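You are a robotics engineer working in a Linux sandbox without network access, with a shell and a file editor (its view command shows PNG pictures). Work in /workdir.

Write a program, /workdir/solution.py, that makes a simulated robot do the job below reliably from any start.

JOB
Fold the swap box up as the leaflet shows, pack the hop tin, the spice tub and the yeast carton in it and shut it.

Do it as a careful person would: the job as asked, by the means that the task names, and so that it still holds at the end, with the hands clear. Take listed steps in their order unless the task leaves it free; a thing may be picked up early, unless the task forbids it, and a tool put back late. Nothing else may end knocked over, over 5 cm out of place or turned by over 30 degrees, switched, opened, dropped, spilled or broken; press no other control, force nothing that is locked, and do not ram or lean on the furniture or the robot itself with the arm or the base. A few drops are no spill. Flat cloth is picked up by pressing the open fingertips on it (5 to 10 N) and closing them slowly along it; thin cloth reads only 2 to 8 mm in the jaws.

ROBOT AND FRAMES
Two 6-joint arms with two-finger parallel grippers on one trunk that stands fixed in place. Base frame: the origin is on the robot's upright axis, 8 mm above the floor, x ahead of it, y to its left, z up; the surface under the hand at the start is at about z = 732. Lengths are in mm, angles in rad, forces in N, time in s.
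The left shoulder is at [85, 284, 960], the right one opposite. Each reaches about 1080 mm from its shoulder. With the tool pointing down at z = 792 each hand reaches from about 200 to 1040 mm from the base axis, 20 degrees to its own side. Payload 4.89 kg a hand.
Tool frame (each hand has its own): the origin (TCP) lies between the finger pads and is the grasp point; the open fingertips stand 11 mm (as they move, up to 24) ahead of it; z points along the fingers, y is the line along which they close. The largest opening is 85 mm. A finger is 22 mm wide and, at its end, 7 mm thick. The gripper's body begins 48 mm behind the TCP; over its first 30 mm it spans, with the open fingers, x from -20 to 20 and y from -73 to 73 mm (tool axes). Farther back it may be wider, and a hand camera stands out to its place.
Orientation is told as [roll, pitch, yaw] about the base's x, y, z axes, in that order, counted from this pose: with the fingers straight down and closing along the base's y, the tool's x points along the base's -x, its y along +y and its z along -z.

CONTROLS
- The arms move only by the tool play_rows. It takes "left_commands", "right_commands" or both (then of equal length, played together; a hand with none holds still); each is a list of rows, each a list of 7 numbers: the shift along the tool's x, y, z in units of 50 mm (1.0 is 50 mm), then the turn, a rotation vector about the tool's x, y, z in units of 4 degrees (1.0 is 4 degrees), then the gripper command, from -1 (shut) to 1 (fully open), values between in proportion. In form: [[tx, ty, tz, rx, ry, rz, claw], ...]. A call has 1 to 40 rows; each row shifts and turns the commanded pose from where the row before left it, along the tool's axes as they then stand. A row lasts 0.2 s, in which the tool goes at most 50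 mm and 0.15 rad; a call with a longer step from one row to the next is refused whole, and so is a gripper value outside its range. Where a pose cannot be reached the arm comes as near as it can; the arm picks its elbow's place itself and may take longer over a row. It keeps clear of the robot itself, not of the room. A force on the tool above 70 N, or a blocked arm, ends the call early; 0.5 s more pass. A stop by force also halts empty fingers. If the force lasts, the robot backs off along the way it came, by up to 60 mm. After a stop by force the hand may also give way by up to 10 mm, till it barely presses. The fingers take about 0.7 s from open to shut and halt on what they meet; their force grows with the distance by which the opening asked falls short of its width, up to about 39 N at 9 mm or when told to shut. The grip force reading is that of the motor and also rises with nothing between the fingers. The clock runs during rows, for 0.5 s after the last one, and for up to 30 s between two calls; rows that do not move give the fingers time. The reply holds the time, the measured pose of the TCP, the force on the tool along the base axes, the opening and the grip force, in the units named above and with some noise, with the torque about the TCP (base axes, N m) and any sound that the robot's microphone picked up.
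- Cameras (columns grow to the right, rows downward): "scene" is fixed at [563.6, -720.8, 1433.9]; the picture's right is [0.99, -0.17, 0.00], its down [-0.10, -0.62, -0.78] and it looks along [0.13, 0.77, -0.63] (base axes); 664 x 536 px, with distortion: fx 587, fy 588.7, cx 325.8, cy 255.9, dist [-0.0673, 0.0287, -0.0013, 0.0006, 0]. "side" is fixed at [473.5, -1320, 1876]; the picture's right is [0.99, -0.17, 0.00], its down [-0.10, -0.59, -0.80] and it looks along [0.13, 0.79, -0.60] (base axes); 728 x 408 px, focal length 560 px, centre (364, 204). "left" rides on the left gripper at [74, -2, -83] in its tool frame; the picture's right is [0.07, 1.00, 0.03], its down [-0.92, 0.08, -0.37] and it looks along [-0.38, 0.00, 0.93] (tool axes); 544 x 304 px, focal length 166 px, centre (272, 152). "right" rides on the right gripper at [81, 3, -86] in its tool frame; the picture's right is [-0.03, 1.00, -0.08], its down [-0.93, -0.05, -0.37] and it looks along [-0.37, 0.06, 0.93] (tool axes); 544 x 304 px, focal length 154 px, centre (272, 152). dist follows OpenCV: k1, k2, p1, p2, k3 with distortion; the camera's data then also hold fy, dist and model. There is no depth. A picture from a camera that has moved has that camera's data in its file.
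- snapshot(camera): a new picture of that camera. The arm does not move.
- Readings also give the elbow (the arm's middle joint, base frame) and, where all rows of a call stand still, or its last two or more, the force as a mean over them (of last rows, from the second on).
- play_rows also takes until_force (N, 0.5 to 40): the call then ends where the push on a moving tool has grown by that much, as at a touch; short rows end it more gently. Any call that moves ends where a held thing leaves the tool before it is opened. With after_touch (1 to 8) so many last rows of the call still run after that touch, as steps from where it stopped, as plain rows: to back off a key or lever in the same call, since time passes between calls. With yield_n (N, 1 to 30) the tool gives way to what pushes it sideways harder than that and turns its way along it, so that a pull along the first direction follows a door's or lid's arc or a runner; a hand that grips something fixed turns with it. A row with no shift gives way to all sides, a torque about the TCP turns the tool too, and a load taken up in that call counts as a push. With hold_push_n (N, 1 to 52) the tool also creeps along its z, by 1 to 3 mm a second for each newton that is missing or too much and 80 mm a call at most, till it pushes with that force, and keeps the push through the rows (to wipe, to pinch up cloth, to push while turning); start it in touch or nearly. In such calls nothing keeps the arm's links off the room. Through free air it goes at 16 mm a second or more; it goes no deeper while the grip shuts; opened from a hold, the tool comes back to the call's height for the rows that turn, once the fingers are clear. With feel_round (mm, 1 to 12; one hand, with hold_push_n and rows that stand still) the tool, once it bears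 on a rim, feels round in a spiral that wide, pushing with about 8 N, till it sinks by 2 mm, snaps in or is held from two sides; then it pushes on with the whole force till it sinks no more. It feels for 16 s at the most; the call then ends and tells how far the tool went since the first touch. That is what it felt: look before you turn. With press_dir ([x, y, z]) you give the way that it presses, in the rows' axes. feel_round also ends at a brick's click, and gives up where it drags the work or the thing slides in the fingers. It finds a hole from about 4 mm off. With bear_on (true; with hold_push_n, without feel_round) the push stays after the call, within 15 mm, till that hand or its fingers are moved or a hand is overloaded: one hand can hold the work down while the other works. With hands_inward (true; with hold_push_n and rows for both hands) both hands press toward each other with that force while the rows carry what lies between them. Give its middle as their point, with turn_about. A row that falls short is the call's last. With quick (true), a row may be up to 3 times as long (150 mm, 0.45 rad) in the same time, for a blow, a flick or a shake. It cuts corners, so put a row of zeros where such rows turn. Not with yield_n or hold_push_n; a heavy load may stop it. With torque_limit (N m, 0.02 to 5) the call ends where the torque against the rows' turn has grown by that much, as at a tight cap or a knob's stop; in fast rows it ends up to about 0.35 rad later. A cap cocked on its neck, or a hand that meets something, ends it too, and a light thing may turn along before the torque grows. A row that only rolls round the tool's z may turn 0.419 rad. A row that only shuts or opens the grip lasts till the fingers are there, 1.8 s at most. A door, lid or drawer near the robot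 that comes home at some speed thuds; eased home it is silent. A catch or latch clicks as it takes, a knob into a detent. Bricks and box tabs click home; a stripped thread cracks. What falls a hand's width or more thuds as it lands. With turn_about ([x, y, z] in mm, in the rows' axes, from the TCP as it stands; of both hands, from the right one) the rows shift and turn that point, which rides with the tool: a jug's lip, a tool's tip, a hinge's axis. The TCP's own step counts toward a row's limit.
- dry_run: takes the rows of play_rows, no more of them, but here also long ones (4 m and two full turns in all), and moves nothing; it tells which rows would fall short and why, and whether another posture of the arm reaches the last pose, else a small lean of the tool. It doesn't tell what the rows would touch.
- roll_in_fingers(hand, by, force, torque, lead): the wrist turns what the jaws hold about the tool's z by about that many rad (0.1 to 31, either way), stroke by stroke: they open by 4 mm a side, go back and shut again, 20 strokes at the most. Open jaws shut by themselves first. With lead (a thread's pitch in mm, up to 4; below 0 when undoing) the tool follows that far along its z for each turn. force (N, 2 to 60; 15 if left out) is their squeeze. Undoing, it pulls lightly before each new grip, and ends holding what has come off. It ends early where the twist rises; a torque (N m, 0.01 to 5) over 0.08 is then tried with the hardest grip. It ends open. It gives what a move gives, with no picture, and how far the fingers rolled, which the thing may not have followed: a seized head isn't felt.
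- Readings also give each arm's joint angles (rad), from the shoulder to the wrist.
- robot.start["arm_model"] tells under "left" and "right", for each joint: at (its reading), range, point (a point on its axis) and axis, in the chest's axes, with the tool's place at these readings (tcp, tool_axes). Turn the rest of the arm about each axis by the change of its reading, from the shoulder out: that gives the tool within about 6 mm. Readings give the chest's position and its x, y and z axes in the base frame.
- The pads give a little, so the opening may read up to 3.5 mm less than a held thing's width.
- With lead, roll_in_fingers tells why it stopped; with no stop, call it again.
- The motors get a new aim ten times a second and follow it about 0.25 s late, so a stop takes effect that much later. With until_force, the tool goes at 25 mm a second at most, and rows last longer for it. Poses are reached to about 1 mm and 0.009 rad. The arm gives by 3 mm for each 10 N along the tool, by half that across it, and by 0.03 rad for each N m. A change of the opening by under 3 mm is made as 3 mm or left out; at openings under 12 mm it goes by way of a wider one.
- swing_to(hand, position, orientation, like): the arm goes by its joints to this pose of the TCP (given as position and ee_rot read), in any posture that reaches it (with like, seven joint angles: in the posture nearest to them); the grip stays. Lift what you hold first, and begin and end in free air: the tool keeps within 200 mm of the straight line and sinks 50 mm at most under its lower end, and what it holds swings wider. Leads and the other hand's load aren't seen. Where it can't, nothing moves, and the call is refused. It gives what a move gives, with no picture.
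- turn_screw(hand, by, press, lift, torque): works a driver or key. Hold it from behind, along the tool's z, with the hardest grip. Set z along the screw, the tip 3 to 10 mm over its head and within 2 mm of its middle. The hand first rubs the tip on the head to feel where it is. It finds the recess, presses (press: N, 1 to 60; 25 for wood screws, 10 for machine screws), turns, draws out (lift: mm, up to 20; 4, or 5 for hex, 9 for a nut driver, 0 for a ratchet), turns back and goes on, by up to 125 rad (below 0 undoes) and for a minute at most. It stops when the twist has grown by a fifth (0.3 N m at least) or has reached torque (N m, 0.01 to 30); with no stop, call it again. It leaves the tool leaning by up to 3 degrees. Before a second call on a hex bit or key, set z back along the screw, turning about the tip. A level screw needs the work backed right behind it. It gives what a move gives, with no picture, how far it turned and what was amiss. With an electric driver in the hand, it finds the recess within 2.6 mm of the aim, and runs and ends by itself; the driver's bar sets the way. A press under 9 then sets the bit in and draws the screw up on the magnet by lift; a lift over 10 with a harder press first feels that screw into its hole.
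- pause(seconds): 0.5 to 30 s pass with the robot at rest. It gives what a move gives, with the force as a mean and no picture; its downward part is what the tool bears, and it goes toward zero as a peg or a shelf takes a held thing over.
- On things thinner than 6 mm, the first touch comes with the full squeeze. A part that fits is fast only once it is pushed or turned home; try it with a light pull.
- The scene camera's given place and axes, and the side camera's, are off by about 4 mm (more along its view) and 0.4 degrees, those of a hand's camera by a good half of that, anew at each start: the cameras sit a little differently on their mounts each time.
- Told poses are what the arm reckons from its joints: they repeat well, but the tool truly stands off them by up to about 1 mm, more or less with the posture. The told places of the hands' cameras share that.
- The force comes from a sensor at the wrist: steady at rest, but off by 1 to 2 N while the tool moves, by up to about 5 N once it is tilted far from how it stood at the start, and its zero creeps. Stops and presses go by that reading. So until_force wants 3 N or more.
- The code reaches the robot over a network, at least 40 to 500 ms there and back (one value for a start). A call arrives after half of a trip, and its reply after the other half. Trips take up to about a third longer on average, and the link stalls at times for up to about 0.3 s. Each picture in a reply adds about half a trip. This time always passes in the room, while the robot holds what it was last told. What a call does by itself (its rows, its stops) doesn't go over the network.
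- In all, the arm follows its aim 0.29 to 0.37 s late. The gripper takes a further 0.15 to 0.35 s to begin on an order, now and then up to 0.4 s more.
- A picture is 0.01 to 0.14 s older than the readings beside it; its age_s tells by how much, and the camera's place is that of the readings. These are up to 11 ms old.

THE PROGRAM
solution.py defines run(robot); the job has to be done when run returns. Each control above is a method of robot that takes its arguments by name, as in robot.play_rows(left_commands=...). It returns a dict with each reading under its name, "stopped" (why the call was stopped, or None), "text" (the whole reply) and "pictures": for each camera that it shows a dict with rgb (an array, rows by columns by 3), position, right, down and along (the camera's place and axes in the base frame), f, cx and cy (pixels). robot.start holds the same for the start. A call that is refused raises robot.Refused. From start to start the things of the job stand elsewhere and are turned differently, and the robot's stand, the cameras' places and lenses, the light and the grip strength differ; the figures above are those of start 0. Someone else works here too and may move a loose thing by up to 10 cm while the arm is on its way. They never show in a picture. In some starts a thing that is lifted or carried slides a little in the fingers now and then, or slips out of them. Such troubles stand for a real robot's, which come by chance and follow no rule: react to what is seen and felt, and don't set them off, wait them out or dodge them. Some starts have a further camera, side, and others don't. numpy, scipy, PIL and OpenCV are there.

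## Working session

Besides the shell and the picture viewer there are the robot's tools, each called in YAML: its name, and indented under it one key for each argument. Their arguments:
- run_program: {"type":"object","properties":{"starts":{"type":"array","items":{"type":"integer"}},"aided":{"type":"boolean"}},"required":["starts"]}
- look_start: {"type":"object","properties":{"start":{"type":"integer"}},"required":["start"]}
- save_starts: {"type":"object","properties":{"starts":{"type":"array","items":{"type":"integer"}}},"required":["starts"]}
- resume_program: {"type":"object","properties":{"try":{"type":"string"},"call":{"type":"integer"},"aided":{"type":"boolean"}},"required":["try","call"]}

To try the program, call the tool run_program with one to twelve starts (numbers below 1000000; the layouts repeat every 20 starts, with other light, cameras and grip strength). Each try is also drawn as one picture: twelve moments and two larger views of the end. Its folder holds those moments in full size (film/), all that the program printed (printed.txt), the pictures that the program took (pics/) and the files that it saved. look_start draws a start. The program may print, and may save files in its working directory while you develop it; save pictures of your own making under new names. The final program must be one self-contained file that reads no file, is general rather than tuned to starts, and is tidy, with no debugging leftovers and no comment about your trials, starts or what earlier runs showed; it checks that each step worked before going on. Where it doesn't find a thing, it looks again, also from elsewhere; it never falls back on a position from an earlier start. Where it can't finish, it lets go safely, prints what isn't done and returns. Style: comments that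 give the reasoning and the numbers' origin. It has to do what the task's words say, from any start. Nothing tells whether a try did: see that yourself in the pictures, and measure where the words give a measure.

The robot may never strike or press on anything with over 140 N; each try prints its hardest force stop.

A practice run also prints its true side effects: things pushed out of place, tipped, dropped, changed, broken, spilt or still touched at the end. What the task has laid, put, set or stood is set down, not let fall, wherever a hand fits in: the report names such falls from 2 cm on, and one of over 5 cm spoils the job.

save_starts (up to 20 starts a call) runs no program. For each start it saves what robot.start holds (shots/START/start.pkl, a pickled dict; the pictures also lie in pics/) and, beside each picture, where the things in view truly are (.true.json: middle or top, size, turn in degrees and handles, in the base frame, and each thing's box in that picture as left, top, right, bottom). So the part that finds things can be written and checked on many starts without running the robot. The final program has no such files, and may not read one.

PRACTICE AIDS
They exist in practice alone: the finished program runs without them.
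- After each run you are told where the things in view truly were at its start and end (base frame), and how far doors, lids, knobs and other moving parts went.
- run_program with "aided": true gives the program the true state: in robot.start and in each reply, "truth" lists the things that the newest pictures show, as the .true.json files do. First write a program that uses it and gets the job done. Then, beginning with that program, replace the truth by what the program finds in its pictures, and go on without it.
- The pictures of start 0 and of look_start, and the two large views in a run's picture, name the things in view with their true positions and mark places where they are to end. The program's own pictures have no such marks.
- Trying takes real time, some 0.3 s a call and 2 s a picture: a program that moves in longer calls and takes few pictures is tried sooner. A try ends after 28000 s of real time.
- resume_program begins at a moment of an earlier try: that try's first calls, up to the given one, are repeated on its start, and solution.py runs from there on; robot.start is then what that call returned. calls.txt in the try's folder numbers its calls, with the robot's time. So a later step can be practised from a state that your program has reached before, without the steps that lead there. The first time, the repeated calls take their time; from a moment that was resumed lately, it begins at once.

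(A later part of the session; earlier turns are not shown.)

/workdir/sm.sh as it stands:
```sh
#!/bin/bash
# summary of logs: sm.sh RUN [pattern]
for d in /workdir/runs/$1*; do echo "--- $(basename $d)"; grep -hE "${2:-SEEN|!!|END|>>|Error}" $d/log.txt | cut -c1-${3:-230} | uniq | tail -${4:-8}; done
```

run_program:
  starts: [66,70,74,77,80,87]
  aided: true

```text
start 66: the program ran to its end; ended at 704 s after 284 calls; force stops 0; side effects: none; picture: runs/048_start66/film.png
truly, at the start (base frame, mm): swap box middle [788.0, 97.0, 745.0], turned -178.0 degrees; hop tin middle [788.0, -437.0, 755.0], turned -143.0 degrees; swap box inside top [788.0, 95.0, 747.0], turned -178.0 degrees; spice tub middle [699.0, 404.0, 754.0], turned -45.0 degrees; yeast carton middle [831.0, 387.0, 754.0], turned 122.0 degrees; swap box right lid wing middle [692.0, -121.0, 745.0], turned to 0.0 degrees (shut 90.0, open 0.0); screen cleaner middle [712.0, 559.0, 814.0], turned -47.0 degrees; swap box right back ear middle [678.0, -14.0, 745.0], turned to 0.0 degrees (shut 90.0, open 0.0); swap box inner wall middle [782.0, 264.0, 745.0], turned to -0.0 degrees (shut 90.0, open 0.0); swap box right front ear middle [671.0, 201.0, 745.0], turned to -0.0 degrees (shut 90.0, open 0.0); swap box wall top middle [783.0, 235.0, 745.0], turned to -0.0 degrees (shut 90.0, open 0.0); swap box lid middle [794.0, -114.0, 745.0], turned to 0.0 degrees (shut 90.0, open 0.0); swap box lid flap middle [797.0, -213.0, 745.0], turned to 0.0 degrees (shut 90.0, open 0.0); swap box right side middle [674.0, 93.0, 745.0], turned to -0.0 degrees (shut 90.0, open 0.0); swap box front wall middle [784.0, 205.0, 745.0], turned to -0.0 degrees (shut 90.0, open 0.0); swap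 box back wall middle [791.0, -11.0, 745.0], turned to -0.0 degrees (shut 90.0, open 0.0)
truly, at the end (base frame, mm): swap box middle [695.0, 70.0, 745.0], turned -177.0 degrees; swap box inside top [695.0, 69.0, 747.0], turned -177.0 degrees; spice tub middle [653.0, 79.0, 757.0], turned -42.0 degrees; yeast carton middle [700.0, 26.0, 757.0], turned -177.0 degrees; swap box wall top middle [691.0, 149.0, 798.0], turned to 93.9 degrees (shut 90.0, open 0.0); swap box front wall middle [691.0, 152.0, 772.0], turned to 89.5 degrees (shut 90.0, open 0.0); swap box back wall middle [699.0, -12.0, 772.0], turned to 87.8 degrees (shut 90.0, open 0.0); swap box inner wall middle [691.0, 145.0, 772.0], turned to 85.3 degrees (shut 90.0, open 0.0); swap box lid flap middle [692.0, 141.0, 769.0], turned to 85.1 degrees (shut 90.0, open 0.0); swap box right front ear middle [634.0, 146.0, 772.0], turned to 89.6 degrees (shut 90.0, open 0.0); swap box left front ear middle [748.0, 152.0, 772.0], turned to 89.6 degrees (shut 90.0, open 0.0); swap box right back ear middle [642.0, -11.0, 772.0], turned to 89.5 degrees (shut 90.0, open 0.0); swap box left back ear middle [756.0, -5.0, 772.0], turned to 89.5 degrees (shut 90.0, open 0.0); swap box lid middle [696.0, 63.0, 795.0], turned to 94.7 degrees (shut 90.0, open 0.0); swap box right lid wing middle [615.0, 62.0, 774.0], turned to 94.4 degrees (shut 90.0, open 0.0); swap box left lid wing middle [776.0, 70.0, 774.0], turned to 94.9 degrees (shut 90.0, open 0.0)
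truly, parts that move: swap box right lid wing turns from 90 (shut) to 0 (open) degrees: 0 at the start, 0 to 160.2 on the way, 94.4 at the end; swap box right back ear turns from 90 (shut) to 0 (open) degrees: 0 at the start, -52.1 to 147.7 on the way, 89.5 at the end; swap box inner wall turns from 90 (shut) to 0 (open) degrees: -0 at the start, -0 to 111.6 on the way, 85.3 at the end; swap box right front ear turns from 90 (shut) to 0 (open) degrees: -0 at the start, -52.2 to 147.8 on the way, 89.6 at the end; swap box wall top turns from 90 (shut) to 0 (open) degrees: -0 at the start, -0 to 97.8 on the way, 93.9 at the end; swap box lid turns from 90 (shut) to 0 (open) degrees: 0 at the start, -0.1 to 94.7 on the way, 94.7 at the end; swap box lid flap turns from 90 (shut) to 0 (open) degrees: 0 at the start, 0 to 100.7 on the way, 85.1 at the end; swap box right side turns from 90 (shut) to 0 (open) degrees: -0 at the start, -0 to 152.9 on the way, 90 at the end

start 70: the program ran to its end; ended at 683 s after 286 calls; force stops 0; side effects: none; picture: runs/048_start70/film.png
truly, at the start (base frame, mm): swap box middle [617.0, -134.0, 739.0], turned 20.0 degrees; hop tin middle [547.0, -568.0, 748.0], turned -177.0 degrees; swap box inside top [616.0, -133.0, 740.0], turned 20.0 degrees; spice tub middle [817.0, 6.0, 748.0], turned 47.0 degrees; yeast carton middle [624.0, 315.0, 747.0], turned 138.0 degrees; swap box right lid wing middle [638.0, 103.0, 739.0], turned to 0.0 degrees (shut 90.0, open 0.0); swap box inner wall middle [675.0, -291.0, 739.0], turned to -0.0 degrees (shut 90.0, open 0.0); swap box wall top middle [665.0, -264.0, 739.0], turned to -0.0 degrees (shut 90.0, open 0.0); swap box left front ear middle [548.0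, -274.0, 739.0], turned to -0.0 degrees (shut 90.0, open 0.0); empty beer bottle middle [956.0, 224.0, 852.0], turned 172.0 degrees; swap box lid flap middle [509.0, 156.0, 739.0], turned to 0.0 degrees (shut 90.0, open 0.0); swap box front wall middle [654.0, -236.0, 739.0], turned to -0.0 degrees (shut 90.0, open 0.0); swap box lid middle [543.0, 64.0, 739.0], turned to 0.0 degrees (shut 90.0, open 0.0); swap box right back ear middle [685.0, 6.0, 739.0], turned to 0.0 degrees (shut 90.0, open 0.0); swap box right front ear middle [760.0, -196.0, 739.0], turned to -0.0 degrees (shut 90.0, open 0.0); screen cleaner middle [433.0, -697.0, 807.0], turned -54.0 degrees
truly, at the end (base frame, mm): swap box middle [576.0, -151.0, 739.0], turned -2.0 degrees; hop tin middle [547.0, -568.0, 748.0], turned -177.0 degrees; swap box inside top [576.0, -149.0, 740.0], turned -2.0 degrees; spice tub middle [817.0, 6.0, 748.0], turned 47.0 degrees; yeast carton middle [624.0, 315.0, 747.0], turned 138.0 degrees; swap box lid flap middle [588.0, 146.0, 797.0], turned to 38.1 degrees (shut 90.0, open 0.0); swap box wall top middle [573.0, -229.0, 791.0], turned to 94.1 degrees (shut 90.0, open 0.0); swap box left lid wing middle [504.0, 59.0, 782.0], turned to 95.4 degrees (shut 90.0, open 0.0); swap box front wall middle [573.0, -233.0, 765.0], turned to 89.5 degrees (shut 90.0, open 0.0); swap box right lid wing middle [665.0, 53.0, 782.0], turned to 94.2 degrees (shut 90.0, open 0.0); swap box inner wall middle [573.0, -226.0, 765.0], turned to 85.1 degrees (shut 90.0, open 0.0); swap box lid middle [584.0, 58.0, 762.0], turned to 8.3 degrees (shut 90.0, open 0.0); swap box right front ear middle [630.0, -232.0, 765.0], turned to 89.6 degrees (shut 90.0, open 0.0); swap box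 left front ear middle [516.0, -227.0, 765.0], turned to 89.6 degrees (shut 90.0, open 0.0); swap box right side middle [663.0, -154.0, 765.0], turned to 89.6 degrees (shut 90.0, open 0.0); swap box left side middle [490.0, -147.0, 765.0], turned to 90.5 degrees (shut 90.0, open 0.0)
truly, parts that move: swap box right lid wing turns from 90 (shut) to 0 (open) degrees: 0 at the start, 0 to 159.8 on the way, 94.2 at the end; swap box inner wall turns from 90 (shut) to 0 (open) degrees: -0 at the start, -1.4 to 110.3 on the way, 85.1 at the end; swap box wall top turns from 90 (shut) to 0 (open) degrees: -0 at the start, -0 to 97.3 on the way, 94.1 at the end; swap box left front ear turns from 90 (shut) to 0 (open) degrees: -0 at the start, -57 to 151.1 on the way, 89.6 at the end; swap box lid flap turns from 90 (shut) to 0 (open) degrees: 0 at the start, 0 to 47 on the way, 38.1 at the end; swap box front wall turns from 90 (shut) to 0 (open) degrees: -0 at the start, -0 to 90.8 on the way, 89.5 at the end; swap box lid turns from 90 (shut) to 0 (open) degrees: 0 at the start, 0 to 8.3 on the way, 8.3 at the end; swap box right back ear turns from 90 (shut) to 0 (open) degrees: 0 at the start, -40 to 143.8 on the way, 83.1 at the end

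start 74: the program ran to its end; ended at 187 s after 141 calls; force stops 0; side effects: none; picture: runs/048_start74/film.png
truly, at the start (base frame, mm): swap box middle [807.0, 32.0, 750.0], turned 161.0 degrees; hop tin middle [686.0, -365.0, 759.0], turned -156.0 degrees; swap box inside top [806.0, 30.0, 751.0], turned 161.0 degrees; spice tub middle [725.0, 265.0, 759.0], turned 43.0 degrees; yeast carton middle [884.0, 394.0, 759.0], turned 170.0 degrees; swap box lid flap middle [705.0, -261.0, 750.0], turned to 0.0 degrees (shut 90.0, open 0.0); swap box lid middle [738.0, -168.0, 750.0], turned to 0.0 degrees (shut 90.0, open 0.0); swap box left lid wing middle [833.0, -204.0, 750.0], turned to 0.0 degrees (shut 90.0, open 0.0); swap box right lid wing middle [640.0, -137.0, 750.0], turned to 0.0 degrees (shut 90.0, open 0.0); swap box back wall middle [771.0, -70.0, 750.0], turned to -0.0 degrees (shut 90.0, open 0.0); bag of trail mix middle [607.0, -576.0, 843.0], turned -37.0 degrees; swap box left back ear middle [878.0, -107.0, 750.0], turned to 0.0 degrees (shut 90.0, open 0.0); swap box right back ear middle [665.0, -33.0, 750.0], turned to 0.0 degrees (shut 90.0, open 0.0); swap box right front ear middle [735.0, 170.0, 750.0], turned to -0.0 degrees (shut 90.0, open 0.0); swap box inner wall middle [862.0, 190.0, 750.0], turned to -0.0 degrees (shut 90.0, open 0.0); swap box wall top middle [852.0, 162.0, 750.0], turned to -0.0 degrees (shut 90.0, open 0.0)
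truly, at the end (base frame, mm): swap box middle [668.0, -2.0, 750.0], turned 153.0 degrees; hop tin middle [686.0, -365.0, 759.0], turned -156.0 degrees; swap box inside top [667.0, -4.0, 751.0], turned 153.0 degrees; spice tub middle [725.0, 265.0, 759.0], turned 43.0 degrees; yeast carton middle [884.0, 394.0, 759.0], turned 170.0 degrees; swap box lid middle [573.0, -191.0, 750.0], turned to 0.0 degrees (shut 90.0, open 0.0); swap box right lid wing middle [480.0, -148.0, 750.0], turned to 0.1 degrees (shut 90.0, open 0.0); swap box front wall middle [716.0, 94.0, 750.0], turned to 0.0 degrees (shut 90.0, open 0.0); swap box lid flap middle [528.0, -279.0, 750.0], turned to 0.0 degrees (shut 90.0, open 0.0); swap box right front ear middle [615.0, 145.0, 750.0], turned to 0.0 degrees (shut 90.0, open 0.0); swap box right side middle [567.0, 49.0, 750.0], turned to 0.0 degrees (shut 90.0, open 0.0); swap box wall top middle [730.0, 121.0, 750.0], turned to 0.0 degrees (shut 90.0, open 0.0); swap box inner wall middle [743.0, 147.0, 750.0], turned to -0.0 degrees (shut 90.0, open 0.0); swap box back wall middle [619.0, -99.0, 750.0], turned to -0.0 degrees (shut 90.0, open 0.0); swap box right back ear middle [518.0, -48.0, 750.0], turned to 0.0 degrees (shut 90.0, open 0.0); swap box left lid wing middle [663.0, -240.0, 750.0], turned to 0.1 degrees (shut 90.0, open 0.0)
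truly, parts that move: swap box lid flap turns from 90 (shut) to 0 (open) degrees: 0 at the start, 0 to 0 on the way, 0 at the end; swap box lid turns from 90 (shut) to 0 (open) degrees: 0 at the start, 0 to 0 on the way, 0 at the end; swap box left lid wing turns from 90 (shut) to 0 (open) degrees: 0 at the start, 0 to 0.1 on the way, 0.1 at the end; swap box right lid wing turns from 90 (shut) to 0 (open) degrees: 0 at the start, 0 to 0.1 on the way, 0.1 at the end; swap box back wall turns from 90 (shut) to 0 (open) degrees: -0 at the start, -0 to -0 on the way, -0 at the end; swap box left back ear turns from 90 (shut) to 0 (open) degrees: 0 at the start, 0 to 0 on the way, 0 at the end; swap box right back ear turns from 90 (shut) to 0 (open) degrees: 0 at the start, 0 to 0 on the way, 0 at the end; swap box right front ear turns from 90 (shut) to 0 (open) degrees: -0 at the start, -0 to -0 on the way, 0 at the end

start 77: the program ran to its end; ended at 143 s after 124 calls; force stops 0; side effects: none; picture: runs/048_start77/film.png
truly, at the start (base frame, mm): swap box middle [470.0, 146.0, 743.0], turned -164.0 degrees; hop tin middle [484.0, -231.0, 753.0], turned -18.0 degrees; swap box inside top [471.0, 145.0, 744.0], turned -164.0 degrees; spice tub middle [440.0, 473.0, 753.0], turned 88.0 degrees; yeast carton middle [324.0, 395.0, 751.0], turned -31.0 degrees; swap box back wall middle [500.0, 42.0, 743.0], turned to -0.0 degrees (shut 90.0, open 0.0); swap box lid middle [527.0, -57.0, 743.0], turned to 0.0 degrees (shut 90.0, open 0.0); swap box left lid wing middle [627.0, -33.0, 743.0], turned to 0.0 degrees (shut 90.0, open 0.0); swap box left back ear middle [608.0, 73.0, 743.0], turned to 0.0 degrees (shut 90.0, open 0.0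); swap box lid flap middle [554.0, -152.0, 743.0], turned to 0.0 degrees (shut 90.0, open 0.0); swap box right lid wing middle [430.0, -88.0, 743.0], turned to 0.0 degrees (shut 90.0, open 0.0); swap box left side middle [579.0, 177.0, 743.0], turned to -0.0 degrees (shut 90.0, open 0.0); swap box right back ear middle [391.0, 12.0, 743.0], turned to 0.0 degrees (shut 90.0, open 0.0); swap box right side middle [361.0, 116.0, 743.0], turned to -0.0 degrees (shut 90.0, open 0.0); swap box inner wall middle [425.0, 308.0, 743.0], turned to -0.0 degrees (shut 90.0, open 0.0); swap box front wall middle [441.0, 251.0, 743.0], turned to -0.0 degrees (shut 90.0, open 0.0)
truly, at the end (base frame, mm): swap box middle [538.0, 191.0, 743.0], turned -175.0 degrees; hop tin middle [484.0, -231.0, 753.0], turned -18.0 degrees; swap box inside top [538.0, 190.0, 744.0], turned -175.0 degrees; spice tub middle [440.0, 473.0, 753.0], turned 88.0 degrees; yeast carton middle [324.0, 395.0, 751.0], turned -31.0 degrees; swap box front wall middle [528.0, 299.0, 743.0], turned to 0.0 degrees (shut 90.0, open 0.0); swap box lid middle [556.0, -19.0, 743.0], turned to 0.0 degrees (shut 90.0, open 0.0); swap box right lid wing middle [454.0, -31.0, 743.0], turned to 0.1 degrees (shut 90.0, open 0.0); swap box wall top middle [526.0, 329.0, 743.0], turned to -0.0 degrees (shut 90.0, open 0.0); swap box lid flap middle [565.0, -117.0, 743.0], turned to 0.0 degrees (shut 90.0, open 0.0); swap box inner wall middle [523.0, 358.0, 743.0], turned to -0.0 degrees (shut 90.0, open 0.0); swap box right front ear middle [416.0, 289.0, 743.0], turned to 0.0 degrees (shut 90.0, open 0.0); swap box right side middle [425.0, 181.0, 743.0], turned to 0.0 degrees (shut 90.0, open 0.0); swap box left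 front ear middle [641.0, 308.0, 743.0], turned to 0.0 degrees (shut 90.0, open 0.0); swap box back wall middle [547.0, 83.0, 743.0], turned to -0.0 degrees (shut 90.0, open 0.0); swap box left lid wing middle [658.0, -13.0, 743.0], turned to 0.1 degrees (shut 90.0, open 0.0)
truly, parts that move: swap box back wall turns from 90 (shut) to 0 (open) degrees: -0 at the start, -0 to -0 on the way, -0 at the end; swap box lid turns from 90 (shut) to 0 (open) degrees: 0 at the start, 0 to 0 on the way, 0 at the end; swap box left lid wing turns from 90 (shut) to 0 (open) degrees: 0 at the start, 0 to 0.1 on the way, 0.1 at the end; swap box left back ear turns from 90 (shut) to 0 (open) degrees: 0 at the start, 0 to 0 on the way, 0 at the end; swap box lid flap turns from 90 (shut) to 0 (open) degrees: 0 at the start, 0 to 0 on the way, 0 at the end; swap box right lid wing turns from 90 (shut) to 0 (open) degrees: 0 at the start, 0 to 0.1 on the way, 0.1 at the end; swap box left side turns from 90 (shut) to 0 (open) degrees: -0 at the start, -0 to -0 on the way, 0 at the end; swap box right back ear turns from 90 (shut) to 0 (open) degrees: 0 at the start, 0 to 0 on the way, 0 at the end

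start 80: the program ran to its end; ended at 254 s after 172 calls; force stops 0; side effects: none; picture: runs/048_start80/film.png
truly, at the start (base frame, mm): swap box middle [659.0, 117.0, 734.0], turned -140.0 degrees; hop tin middle [678.0, 395.0, 743.0], turned 141.0 degrees; swap box inside top [660.0, 116.0, 735.0], turned -140.0 degrees; spice tub middle [574.0, 366.0, 743.0], turned 111.0 degrees; yeast carton middle [729.0, -290.0, 742.0], turned 155.0 degrees; swap box right back ear middle [643.0, -38.0, 734.0], turned to 0.0 degrees (shut 90.0, open 0.0); swap box right lid wing middle [720.0, -113.0, 734.0], turned to 0.0 degrees (shut 90.0, open 0.0); swap box left front ear middle [676.0, 272.0, 734.0], turned to -0.0 degrees (shut 90.0, open 0.0); swap box right side middle [573.0, 44.0, 734.0], turned to -0.0 degrees (shut 90.0, open 0.0); swap box back wall middle [729.0, 34.0, 734.0], turned to -0.0 degrees (shut 90.0, open 0.0); swap box lid middle [796.0, -44.0, 734.0], turned to 0.0 degrees (shut 90.0, open 0.0); swap box inner wall middle [551.0, 245.0, 734.0], turned to -0.0 degrees (shut 90.0, open 0.0); swap box wall top middle [570.0, 222.0, 734.0], turned to -0.0 degrees (shut 90.0, open 0.0); swap box front wall middle [589.0, 200.0, 734.0], turned to -0.0 degrees (shut 90.0, open 0.0); swap box left side middle [746.0, 190.0, 734.0], turned to -0.0 degrees (shut 90.0, open 0.0); swap box lid flap middle [859.0, -119.0, 734.0], turned to 0.0 degrees (shut 90.0, open 0.0)
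truly, at the end (base frame, mm): swap box middle [634.0, 82.0, 734.0], turned -165.0 degrees; hop tin middle [678.0, 395.0, 743.0], turned 141.0 degrees; swap box inside top [634.0, 80.0, 735.0], turned -165.0 degrees; spice tub middle [574.0, 366.0, 743.0], turned 111.0 degrees; yeast carton middle [879.0, -245.0, 742.0], turned 155.0 degrees; swap box right lid wing middle [589.0, -152.0, 734.0], turned to 0.0 degrees (shut 90.0, open 0.0); swap box front wall middle [607.0, 187.0, 734.0], turned to 0.0 degrees (shut 90.0, open 0.0); swap box lid middle [687.0, -123.0, 734.0], turned to 0.0 degrees (shut 90.0, open 0.0); swap box lid flap middle [712.0, -218.0, 734.0], turned to 0.0 degrees (shut 90.0, open 0.0); swap box right front ear middle [497.0, 157.0, 734.0], turned to 0.0 degrees (shut 90.0, open 0.0); swap box wall top middle [599.0, 216.0, 734.0], turned to -0.0 degrees (shut 90.0, open 0.0); swap box right side middle [524.0, 53.0, 734.0], turned to 0.0 degrees (shut 90.0, open 0.0); swap box inner wall middle [592.0, 244.0, 734.0], turned to -0.0 degrees (shut 90.0, open 0.0); swap box back wall middle [661.0, -23.0, 734.0], turned to -0.0 degrees (shut 90.0, open 0.0); swap box right back ear middle [552.0, -51.0, 734.0], turned to 0.0 degrees (shut 90.0, open 0.0); swap box left lid wing middle [787.0, -100.0, 734.0], turned to 0.0 degrees (shut 90.0, open 0.0)
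truly, parts that move: swap box right back ear turns from 90 (shut) to 0 (open) degrees: 0 at the start, 0 to 0 on the way, 0 at the end; swap box right lid wing turns from 90 (shut) to 0 (open) degrees: 0 at the start, 0 to 0 on the way, 0 at the end; swap box left front ear turns from 90 (shut) to 0 (open) degrees: -0 at the start, -0 to -0 on the way, 0 at the end; swap box right side turns from 90 (shut) to 0 (open) degrees: -0 at the start, -0 to -0 on the way, 0 at the end; swap box back wall turns from 90 (shut) to 0 (open) degrees: -0 at the start, -0 to -0 on the way, -0 at the end; swap box lid turns from 90 (shut) to 0 (open) degrees: 0 at the start, 0 to 0 on the way, 0 at the end; swap box inner wall turns from 90 (shut) to 0 (open) degrees: -0 at the start, -0 to -0 on the way, -0 at the end; swap box wall top turns from 90 (shut) to 0 (open) degrees: -0 at the start, -0 to -0 on the way, -0 at the end

start 87: the program ran to its end; ended at 839 s after 374 calls; force stops 0; side effects: none; picture: runs/048_start87/film.png
truly, at the start (base frame, mm): swap box middle [654.0, -229.0, 749.0], turned 31.0 degrees; hop tin middle [907.0, 169.0, 758.0], turned 85.0 degrees; swap box inside top [653.0, -227.0, 750.0], turned 31.0 degrees; spice tub middle [516.0, -501.0, 757.0], turned -171.0 degrees; yeast carton middle [712.0, 118.0, 757.0], turned -27.0 degrees; swap box left front ear middle [613.0, -379.0, 749.0], turned to -0.0 degrees (shut 90.0, open 0.0); swap box inner wall middle [741.0, -372.0, 749.0], turned to -0.0 degrees (shut 90.0, open 0.0); swap box wall top middle [726.0, -347.0, 749.0], turned to -0.0 degrees (shut 90.0, open 0.0); swap box front wall middle [710.0, -321.0, 749.0], turned to -0.0 degrees (shut 90.0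, open 0.0); swap box left side middle [557.0, -288.0, 749.0], turned to 0.0 degrees (shut 90.0, open 0.0); swap box lid flap middle [493.0, 36.0, 749.0], turned to 0.0 degrees (shut 90.0, open 0.0); swap box right lid wing middle [630.0, 8.0, 749.0], turned to 0.0 degrees (shut 90.0, open 0.0); swap box lid middle [544.0, -48.0, 749.0], turned to -0.0 degrees (shut 90.0, open 0.0); swap box left lid wing middle [455.0, -99.0, 749.0], turned to 0.0 degrees (shut 90.0, open 0.0); swap box right back ear middle [694.0, -78.0, 749.0], turned to 0.0 degrees (shut 90.0, open 0.0); swap box right front ear middle [806.0, -262.0, 749.0], turned to -0.0 degrees (shut 90.0, open 0.0)
truly, at the end (base frame, mm): swap box middle [656.0, -133.0, 749.0], turned -5.0 degrees; hop tin middle [696.0, -148.0, 761.0], turned -176.0 degrees; swap box inside top [656.0, -132.0, 750.0], turned -5.0 degrees; spice tub middle [614.0, -139.0, 760.0], turned -176.0 degrees; yeast carton middle [663.0, -87.0, 760.0], turned -5.0 degrees; swap box wall top middle [649.0, -212.0, 802.0], turned to 94.8 degrees (shut 90.0, open 0.0); swap box lid middle [656.0, -126.0, 799.0], turned to 94.6 degrees (shut 90.0, open 0.0); swap box back wall middle [663.0, -51.0, 775.0], turned to 87.8 degrees (shut 90.0, open 0.0); swap box front wall middle [648.0, -215.0, 775.0], turned to 89.5 degrees (shut 90.0, open 0.0); swap box inner wall middle [649.0, -208.0, 775.0], turned to 84.9 degrees (shut 90.0, open 0.0); swap box left back ear middle [606.0, -50.0, 775.0], turned to 89.5 degrees (shut 90.0, open 0.0); swap box lid flap middle [649.0, -203.0, 773.0], turned to 84.5 degrees (shut 90.0, open 0.0); swap box left front ear middle [592.0, -206.0, 775.0], turned to 89.6 degrees (shut 90.0, open 0.0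); swap box right front ear middle [706.0, -217.0, 775.0], turned to 89.6 degrees (shut 90.0, open 0.0); swap box left lid wing middle [576.0, -121.0, 778.0], turned to 94.2 degrees (shut 90.0, open 0.0); swap box left side middle [570.0, -125.0, 775.0], turned to 90.1 degrees (shut 90.0, open 0.0)
truly, parts that move: swap box left front ear turns from 90 (shut) to 0 (open) degrees: -0 at the start, -53 to 146.5 on the way, 89.6 at the end; swap box inner wall turns from 90 (shut) to 0 (open) degrees: -0 at the start, -1.2 to 111.4 on the way, 84.9 at the end; swap box wall top turns from 90 (shut) to 0 (open) degrees: -0 at the start, -0 to 98 on the way, 94.8 at the end; swap box front wall turns from 90 (shut) to 0 (open) degrees: -0 at the start, -0 to 90.6 on the way, 89.5 at the end; swap box left side turns from 90 (shut) to 0 (open) degrees: 0 at the start, 0 to 153.1 on the way, 90.1 at the end; swap box lid flap turns from 90 (shut) to 0 (open) degrees: 0 at the start, 0 to 100.8 on the way, 84.5 at the end; swap box right lid wing turns from 90 (shut) to 0 (open) degrees: 0 at the start, 0 to 159.6 on the way, 93.6 at the end; swap box lid turns from 90 (shut) to 0 (open) degrees: -0 at the start, -0 to 94.7 on the way, 94.6 at the end
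```

```bash
cd /workdir && ./sm.sh 048 '!!|END|>> [^h]|Error' 200
```

```text
--- 048_start66
   >> stopped in row 4 (right hand): the held thing left the tool; the commanded pose is now the measured one
END t=704 real=958 bw=88 fbe=90 ffe=90 fs=90 fwg=95 f=85 fw=90 iw=85 l=95 nbe=90 nfe=90 ns=90 nwg=94 wt=94 hop [-38. -10.  13.] t0 spi [ 41. -11.  12.] t0 yea [-3. 44. 12.] t0
--- 048_start70
!! SETBACK the blank does not follow the fingers
   >> stopped in row 2 (right hand): the held thing left the tool; the commanded pose is now the measured one
!! SETBACK the back wall stands at 7 degrees
!! SETBACK the back wall stands at 9 degrees
END t=682 real=962 bw=5 fbe=83 ffe=90 fs=90 fwg=94 f=38 fw=90 iw=85 l=8 nbe=86 nfe=90 ns=90 nwg=95 wt=94 hop [  14. -418.    9.] t0 spi [-235.  165.    9.] t0 yea [-32. 467.   8.] t0
--- 048_start74
!! SETBACK can't find the blank
END t=187 real=223 bw=-0 fbe=0 ffe=0 fs=0 fwg=0 f=0 fw=0 iw=-0 l=0 nbe=0 nfe=0 ns=0 nwg=0 wt=0 hop [-181.  315.    9.] t0 spi [  70. -264.    9.] t0 yea [ -13. -451.    9.] t0
--- 048_start77
!! SETBACK can't find the blank
END t=143 real=188 bw=-0 fbe=0 ffe=0 fs=0 fwg=0 f=0 fw=0 iw=-0 l=0 nbe=0 nfe=0 ns=0 nwg=0 wt=-0 hop [ 91. 416.  10.] t0 spi [  73. -289.   10.] t0 yea [ 195. -222.    8.] t0
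--- 048_start80
!! SETBACK can't find the blank
END t=254 real=299 bw=-0 fbe=-0 ffe=0 fs=0 fwg=0 f=0 fw=0 iw=-0 l=0 nbe=0 nfe=0 ns=0 nwg=0 wt=-0 hop [-124. -291.    9.] t0 spi [ -16. -290.    9.] t0 yea [-152.  379.    8.] t0
--- 048_start87
   >> left hand out of reach, approached as far as the arm can: row 13 (row 13: joint 3 at its end (1 is at the shoulder); short by 8.0 mm and 0.052 rad)
   >> left hand out of reach, approached as far as the arm can: row 1 (row 1: joint 3 at its end (1 is at the shoulder); short by 12.0 mm and 0.07 rad)
!! SETBACK out of reach
   >> left hand out of reach, approached as far as the arm can: row 4 (row 4: joint 3 at its end (1 is at the shoulder); short by 8.0 mm and 0.0 rad)
   >> stopped in row 4 (left hand): the held thing left the tool; the commanded pose is now the measured one
!! SETBACK the lid stands at 53 degrees
!! SETBACK the flap was not felt
END t=839 real=1142 bw=88 fbe=90 ffe=90 fs=90 fwg=94 f=84 fw=90 iw=85 l=95 nbe=90 nfe=90 ns=90 nwg=94 wt=95 hop [-41. -11.  12.] t0 spi [ 41. -10.  11.] t0 yea [-3. 46. 11.] t0
```

```bash
cd /workdir; ls; wc -l new/*.py; cat sm.sh st.sh mk.sh; ls runs | tail -12
```

```text
__pycache__
dev
ed.py
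geo.py
keep
lg.sh
mk.sh
mont.py
new
pics
rs.py
runs
shots
sm.sh
solution.py
src
st.sh
start0
sv.py
t
tmp
vis.py
  173 new/a_rig.py
  104 new/b_box.py
  173 new/c_see.py
  209 new/d_table.py
  135 new/e_work.py
  240 new/f_fold.py
  258 new/g_pack.py
  104 new/y_dev.py
 1396 total
#!/bin/bash
# summary of logs: sm.sh RUN [pattern]
for d in /workdir/runs/$1*; do echo "--- $(basename $d)"; grep -hE "${2:-SEEN|!!|END|>>|Error}" $d/log.txt | cut -c1-${3:-230} | uniq | tail -${4:-8}; done
#!/bin/bash
# st.sh RUN STEP-regex
for d in /workdir/runs/$1*; do echo "--- $(basename $d)"; awk -v s="^($2)\$" '/^== /{on=($2 ~ s)} on' $d/log.txt | sed -E 's/ +/ /g; s/\[ /[/g; s/ \]/]/g; s/[a-z_]+\///g; s/; the commanded.*//' | cut -c1-170; done
#!/bin/bash
# usage: mk.sh ['python settings']  (dev build);  mk.sh final
if [ "$1" = final ]; then cat new/[a-x]_*.py > solution.py; else cat new/[a-y]_*.py > solution.py; echo "$1" >> solution.py; fi; python3 -m py_compile solution.py
045_start64
045_start65
045_start67
045_start69
046_start61
047_start61
048_start66
048_start70
048_start74
048_start77
048_start80
048_start87
```

```bash
cd /workdir; cat new/g_pack.py
```

```text
# ---------------------------------------------------------------- making room and packing

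GRIP_HEIGHT = 10.0  # fingertips above what the item stands on: they take its upper half
LOOK_HEIGHT = 48.0


def hand_spheres(w):
    """The hand as spheres (toward the camera, along the jaws, above the fingertips, radius)."""
    jaws = [(0, side * y, z, r) for side in (1, -1)
            for y, z, r in ((w / 2 + 3, 8, 12), (w / 2 + 5, 28, 12), (w / 2 + 18, 55, 20), (52, 82, 22))]
    return np.array(jaws + [(0, 0, z, 42) for z in (120, 160, 200)] + [(-40, 0, 118, 22), (80, 0, 116, 28)], float)


class Job(Folding):
    """Clearing the place to fold in, and handling the items."""

    def __init__(self, robot):
        super().__init__(robot)
        self.packed = {}  # name: width, as the jaws read it

    def best_grip(self, name):
        """The hand and the tool axes that leave hand and forearm the most room; the carton is taken across its width."""
        item = self.table.items[name]
        others = [item_outline(np.r_[o.xy, 2 * item_radius(n, o)], self.table.z) for n, o in self.table.items.items() if n != name]
        things = np.concatenate([self.box.rims()[0], *others])
        spheres = hand_spheres(item.width + 22)

        def merit(h, yaw, tilt):
            way = self.over(item.xy, GRIP_HEIGHT, pointing_down(yaw, tilt), item.width)
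            centres = vec(*item.xy, self.table.z + GRIP_HEIGHT) + spheres[:, :3] * (1, 1, -1) @ way.R.T
            gaps = np.minimum(np.linalg.norm(centres[:, None] - things, axis=-1).min(1), lookup(self.table.tall, centres[:, :2]) - 10)
            room = min((gaps - spheres[:, 3]).min(), 20) + min(self.table.arm_room(h, way.p, way.R), 10)
            arm = posture(h, way.p + UP * LOOK_HEIGHT, way.R)
            strain = max(arm.stretch - 795, 0) + max(200 - arm.stretch, 0) + max(abs(yaw - arm.bearing) - 160, 0)
            return room - 10 * strain - 0.02 * (abs(yaw) + arm.stretch) - 0.3 * tilt  # the wrist rolls 175 either way

        yaws = range(-150, 151, 15) if item.yaw is None else (wrap(item.yaw), wrap(item.yaw + 180))
        h, yaw, tilt = max(product(HANDS, yaws, (0, 13, 25)), key=lambda grip: merit(*grip))
        return h, pointing_down(yaw, tilt)

    def spot(self, h, name, within):
        """The item as this hand's camera sees it within some distance of its last place, or None."""
        view, last = self.views([h])[0], self.table.items[name]
        region = (np.linalg.norm(GRID - last.xy, axis=-1) < within) & (self.table.edge > 0) & (self.table.tall > 5)
        seen = self.table.sightings(view, name, region)
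        if not seen:  # glare can hide the colour, but not the shape
            seen = [fit_item(view, view.bare(), name, last.xy, self.table.z)]
        item, share = max(seen, key=lambda s: s[1])
        return item if share > 0.5 else None

    def search(self, h, name):
        """Look for a lost item from high up, from several places."""
        last = self.table.items[name].xy
        for shift, within in (((0, 0), 160), ((-60, 120), 250), ((60, -120), 400), ((-150, 0), 1500)):
            reach = last + shift - SHOULDER[h]
            distance = np.linalg.norm(reach)
            self.travel(h, SHOULDER[h] + reach * np.clip(distance, 330, 800) / distance, ALOFT, DOWN, 85)
            item = self.spot(h, name, within)
            if item:
                return item
        raise Setback(f"can't find the {name}")

    def hover(self, name):
        """Get a hand close over the item. It may be moved meanwhile, so two looks in a row have to find it there."""
        still = 0
        for _ in range(10):
            item = self.table.items[name]
            if not still:
                h, R = self.best_grip(name)
                self.park(HANDS[h == "left"])
                self.travel(h, item.xy, LOOK_HEIGHT, R, 85)
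                self.rig.tare(h)
            self.rig.wait(0.8)
            seen = self.spot(h, name, 130)
            same = seen and np.linalg.norm(seen.xy - item.xy) < (2 if still else 8)
            still = still + 1 if same else 0
            self.table.items[name] = seen or self.search(h, name)
            if still == 2:
                return h, R if seen.yaw is None else yawed(wrap(seen.yaw - yaw_of(R), 180)) @ R
        raise Setback(f"the {name} does not keep still")

    def holding(self, h):
        return self.rig.opening(h) > max(self.rig.aim[h].w + 0.7, 5) and self.rig.last[h + "_grip_force"] > 6

    def pick(self, name):
        """Take the item up. Returns the hand that has it."""
        h, R = self.hover(name)
        item = self.table.items[name]
        at = partial(self.over, item.xy, R=R)
        wide = min(item.width + 22, 85)
        self.go(h, *[at(ITEM_HEIGHT + 12, w=wide, step=10)] * 3)
        if self.rig.play({h: [at(GRIP_HEIGHT + 2, w=wide, step=5)]}, until_force=6):
            raise Setback(f"the hand was stopped on its way down to the {name}")
        # The jaws close in steps and stop at the first firm hold, which spares the carton.
        for w in np.arange(item.width + 1, item.width - 13, -3.2):
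            self.go(h, *[at(GRIP_HEIGHT, w=w, step=5)] * 3)
            if self.holding(h):
                self.go(h, at(GRIP_HEIGHT + 30, w=w, step=8))
                break
        if not self.holding(h):
            raise Setback(f"the {name} is not in the fingers")
        return h

    def set_down(self, h, name, xy, yaw, floor):
        """Carry the item to xy and lower it till it stands on what lies `floor` above the table. Returns its width."""
        _, R, w, _ = self.rig.aim[h]
        R = yawed(yaw - yaw_of(R)) @ R
        try:
            self.travel(h, xy, floor + GRIP_HEIGHT + 30, R, w, 25)
            if not self.holding(h):
                raise Setback(f"the {name} slipped out of the fingers")
        finally:
            self.table.items[name] = self.table.items[name]._replace(xy=self.rig.tip(h)[:2])
        width = self.rig.opening(h)
        self.rig.play({h: [self.over(xy, floor + GRIP_HEIGHT - 5, R, w, 4)]}, until_force=4)
        self.go(h, *[self.rig.aim[h]._replace(w=width + 8)] * 3)
        self.let_go(h, height=80)
        item = self.table.items[name]
        self.table.items[name] = Item(vec(*xy), None if item.yaw is None else yaw, item.width)
        return width

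    def set_aside(self, name, taken):
        """Move an item to the nearest free place that is off the points taken and in easy reach."""
        h = self.pick(name)
        places = GRID[::3, ::3].reshape(-1, 2)
        places = places[lookup(self.table.edge, places) > 60]
        room = [np.linalg.norm(places[:, None] - taken[::3], axis=-1).min(1) - 95, lookup(self.table.tall, places) - 115]
        room += [np.linalg.norm(places - o.xy, axis=1) - 110 for n, o in self.table.items.items() if n != name]
        tcp, R = level(places, self.table.z + 25), self.rig.aim[h].R
        room += [3 * self.table.arm_room(h, tcp, R) - 45, 220 - abs(posture(h, tcp, R).stretch - 500)]
        cost = 20 * np.maximum(-np.min(room, 0), 0) + np.linalg.norm(places - self.table.items[name].xy, axis=1)
        self.set_down(h, name, places[cost.argmin()], yaw_of(R), 0)

    def pins(self, box, z, step=30.0):
        """Waypoints for a fingertip near each end of the flat blank."""
        return {h: [box.at((40, y, z), step=step)] for h, y in zip(self.box.hands, (-60, 250))}

    def over_blank(self):
        """Both hands low over the flat blank, once it is seen to lie where it was."""
        for _ in range(4):
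            for h, (way,) in self.pins(self.box, 0).items():
                self.travel(h, way.p[:2], 110, way.R, 0)
            views = self.views()
            guesses = self.box, find_blank(views, self.box.centre[2])[0]
            box, agreeing = max((fit_box(views, guess) for guess in guesses), key=lambda fit: fit[1])
            moved = np.linalg.norm(box.centre - self.box.centre)
            if agreeing >= 300:
                self.box = box
                if moved < 10:
                    return
        raise Setback("can't find the blank")

    def touch_blank(self):
        """Press on the blank with both hands. Their height then gives the table's better than the cameras do."""
        self.both(self.pins(self.box, 18))
        for h in HANDS:
            self.rig.tare(h)
        for h in HANDS:
            if not self.rig.play({h: self.pins(self.box, -15, 4)[h]}, until_force=5):
                raise Setback("the blank was not felt")
        self.both({h: [self.shifted(h, (0, 0, -6), 3)] for h in HANDS})
        z = np.mean([self.rig.tip(h)[2] for h in HANDS]) - HALF_CARD
        self.box, self.table.z = Box((*self.box.centre[:2], z), self.box.yaw), z - HALF_CARD

    def slide_blank(self, goal):
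        """Rubber on card grips better than card on table; still, the blank lags by about a sixth of the way."""
        for _ in range(4):
            if apart(self.box, goal) < 10:
                return
            self.touch_blank()
            goal = Box((*goal.centre[:2], self.box.centre[2]), goal.yaw)
            shares = np.linspace(0, 1, int(apart(self.box, goal) / 10) + 2)
            slide = [self.pins(between(self.box, goal, t), HALF_CARD - 6) for t in shares]
            self.both({h: [pins[h][0] for pins in slide] for h in HANDS})
            self.box = goal
            self.over_blank()
        raise Setback("the blank does not follow the fingers")

    def make_room(self):
        """Slide the blank to where both hands can work round it, once no item is in its way."""
        self.over_blank()
        self.touch_blank()
        self.let_go(*HANDS, height=20)
        for _ in range(len(ITEMS) + 2):
            goal, in_the_way, taken = choose_place(self.table, self.box)
            if not in_the_way:
                break
            self.set_aside(in_the_way[0], taken)
            self.over_blank()
        self.slide_blank(goal)
        # Seen with the wrists at three rolls, the blank's place and the cameras' errors can be told apart.
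        views = [v for roll in (-90, 0, 90) for v in self.look_down(roll)]
        box, agreeing = fit_box(views, self.box, calibrate=True)
        if agreeing < 1000:
            raise Setback("the blank is not where it was")
        self.box = Box((*box.centre[:2], self.box.centre[2]), box.yaw)

    def pack(self, name):
        """The round ones side by side at the front and the carton behind them, all clear of wings and flap.

        The jaws close along the box. At y = -11 a finger's knuckle just clears the front wall; for the carton
        one finger goes between the round ones and the other between the back ears.
        """
        h = self.pick(name)
        if name == "yeast carton":
            place = (0, -11 + (max(self.packed.values()) + self.rig.opening(h)) / 2 + 7, 0)
        else:
            place = (40 if self.packed else -40, -11, 0)
        width = self.set_down(h, name, self.box.to_base(place)[:2], yaw_of(self.box.tool()), 2 * HALF_CARD)
        if not self.views([h])[0].stands_out(self.box.to_base(place) + UP * ITEM_HEIGHT):
            raise Setback(f"the {name} is not where it was set down")
        self.packed[name] = width
        del self.table.items[name]

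    def shut(self):
        self.inspect({"back wall": 36, "lid": 4})
        self.lid()

    def steps(self):
        return [("find the box and the items", self.survey),
                ("make room round the blank", self.make_room),
                *[(f"fold up the {which} side", partial(self.side, which)) for which in ("near", "far")],
                *[(f"fold in the {end} ears", partial(self.ears, end)) for end in ("front", "back")],
                ("fold up the front wall", self.front_wall),
                ("roll the inner wall over", self.inner_wall),
                *[(f"fold up the {which} wing", partial(self.wing, which)) for which in ("near", "far")],
                ("fold up the flap", self.flap),
                ("fold up the back wall", self.back_wall),
                *[(f"pack the {name}", partial(self.pack, name)) for name in ITEMS],
                ("shut the lid", self.shut)]

    def back_off(self):
        """Lower what a hand still holds till it stands, open the jaws on it, and lift both hands clear."""
        if self.box:
            for h in filter(self.holding, HANDS):
                self.rig.play({h: [self.shifted(h, (0, 0, -self.tip(h)[2]), 5)]}, until_force=4)
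                self.rig.play({h: [self.rig.aim[h]._replace(w=self.rig.opening(h) + 10)] * 3}, snaps=2)
            self.rig.play({h: self.lifted(h, self.box.centre[2] + 150) for h in HANDS}, snaps=2)


def run(robot):
    job = Job(robot)
    steps = job.steps()
    for i, (text, step) in enumerate(steps):
        for _ in range(4):
            try:
                step()
                break
            except (Setback, robot.Refused) as why:
                print(f"{text}: {why}")
                job.back_off()
        else:
            print("Not done:", ", ".join(text for text, _ in steps[i:]))
            return
    job.back_off()
    print("The box is folded, packed and shut.")
```

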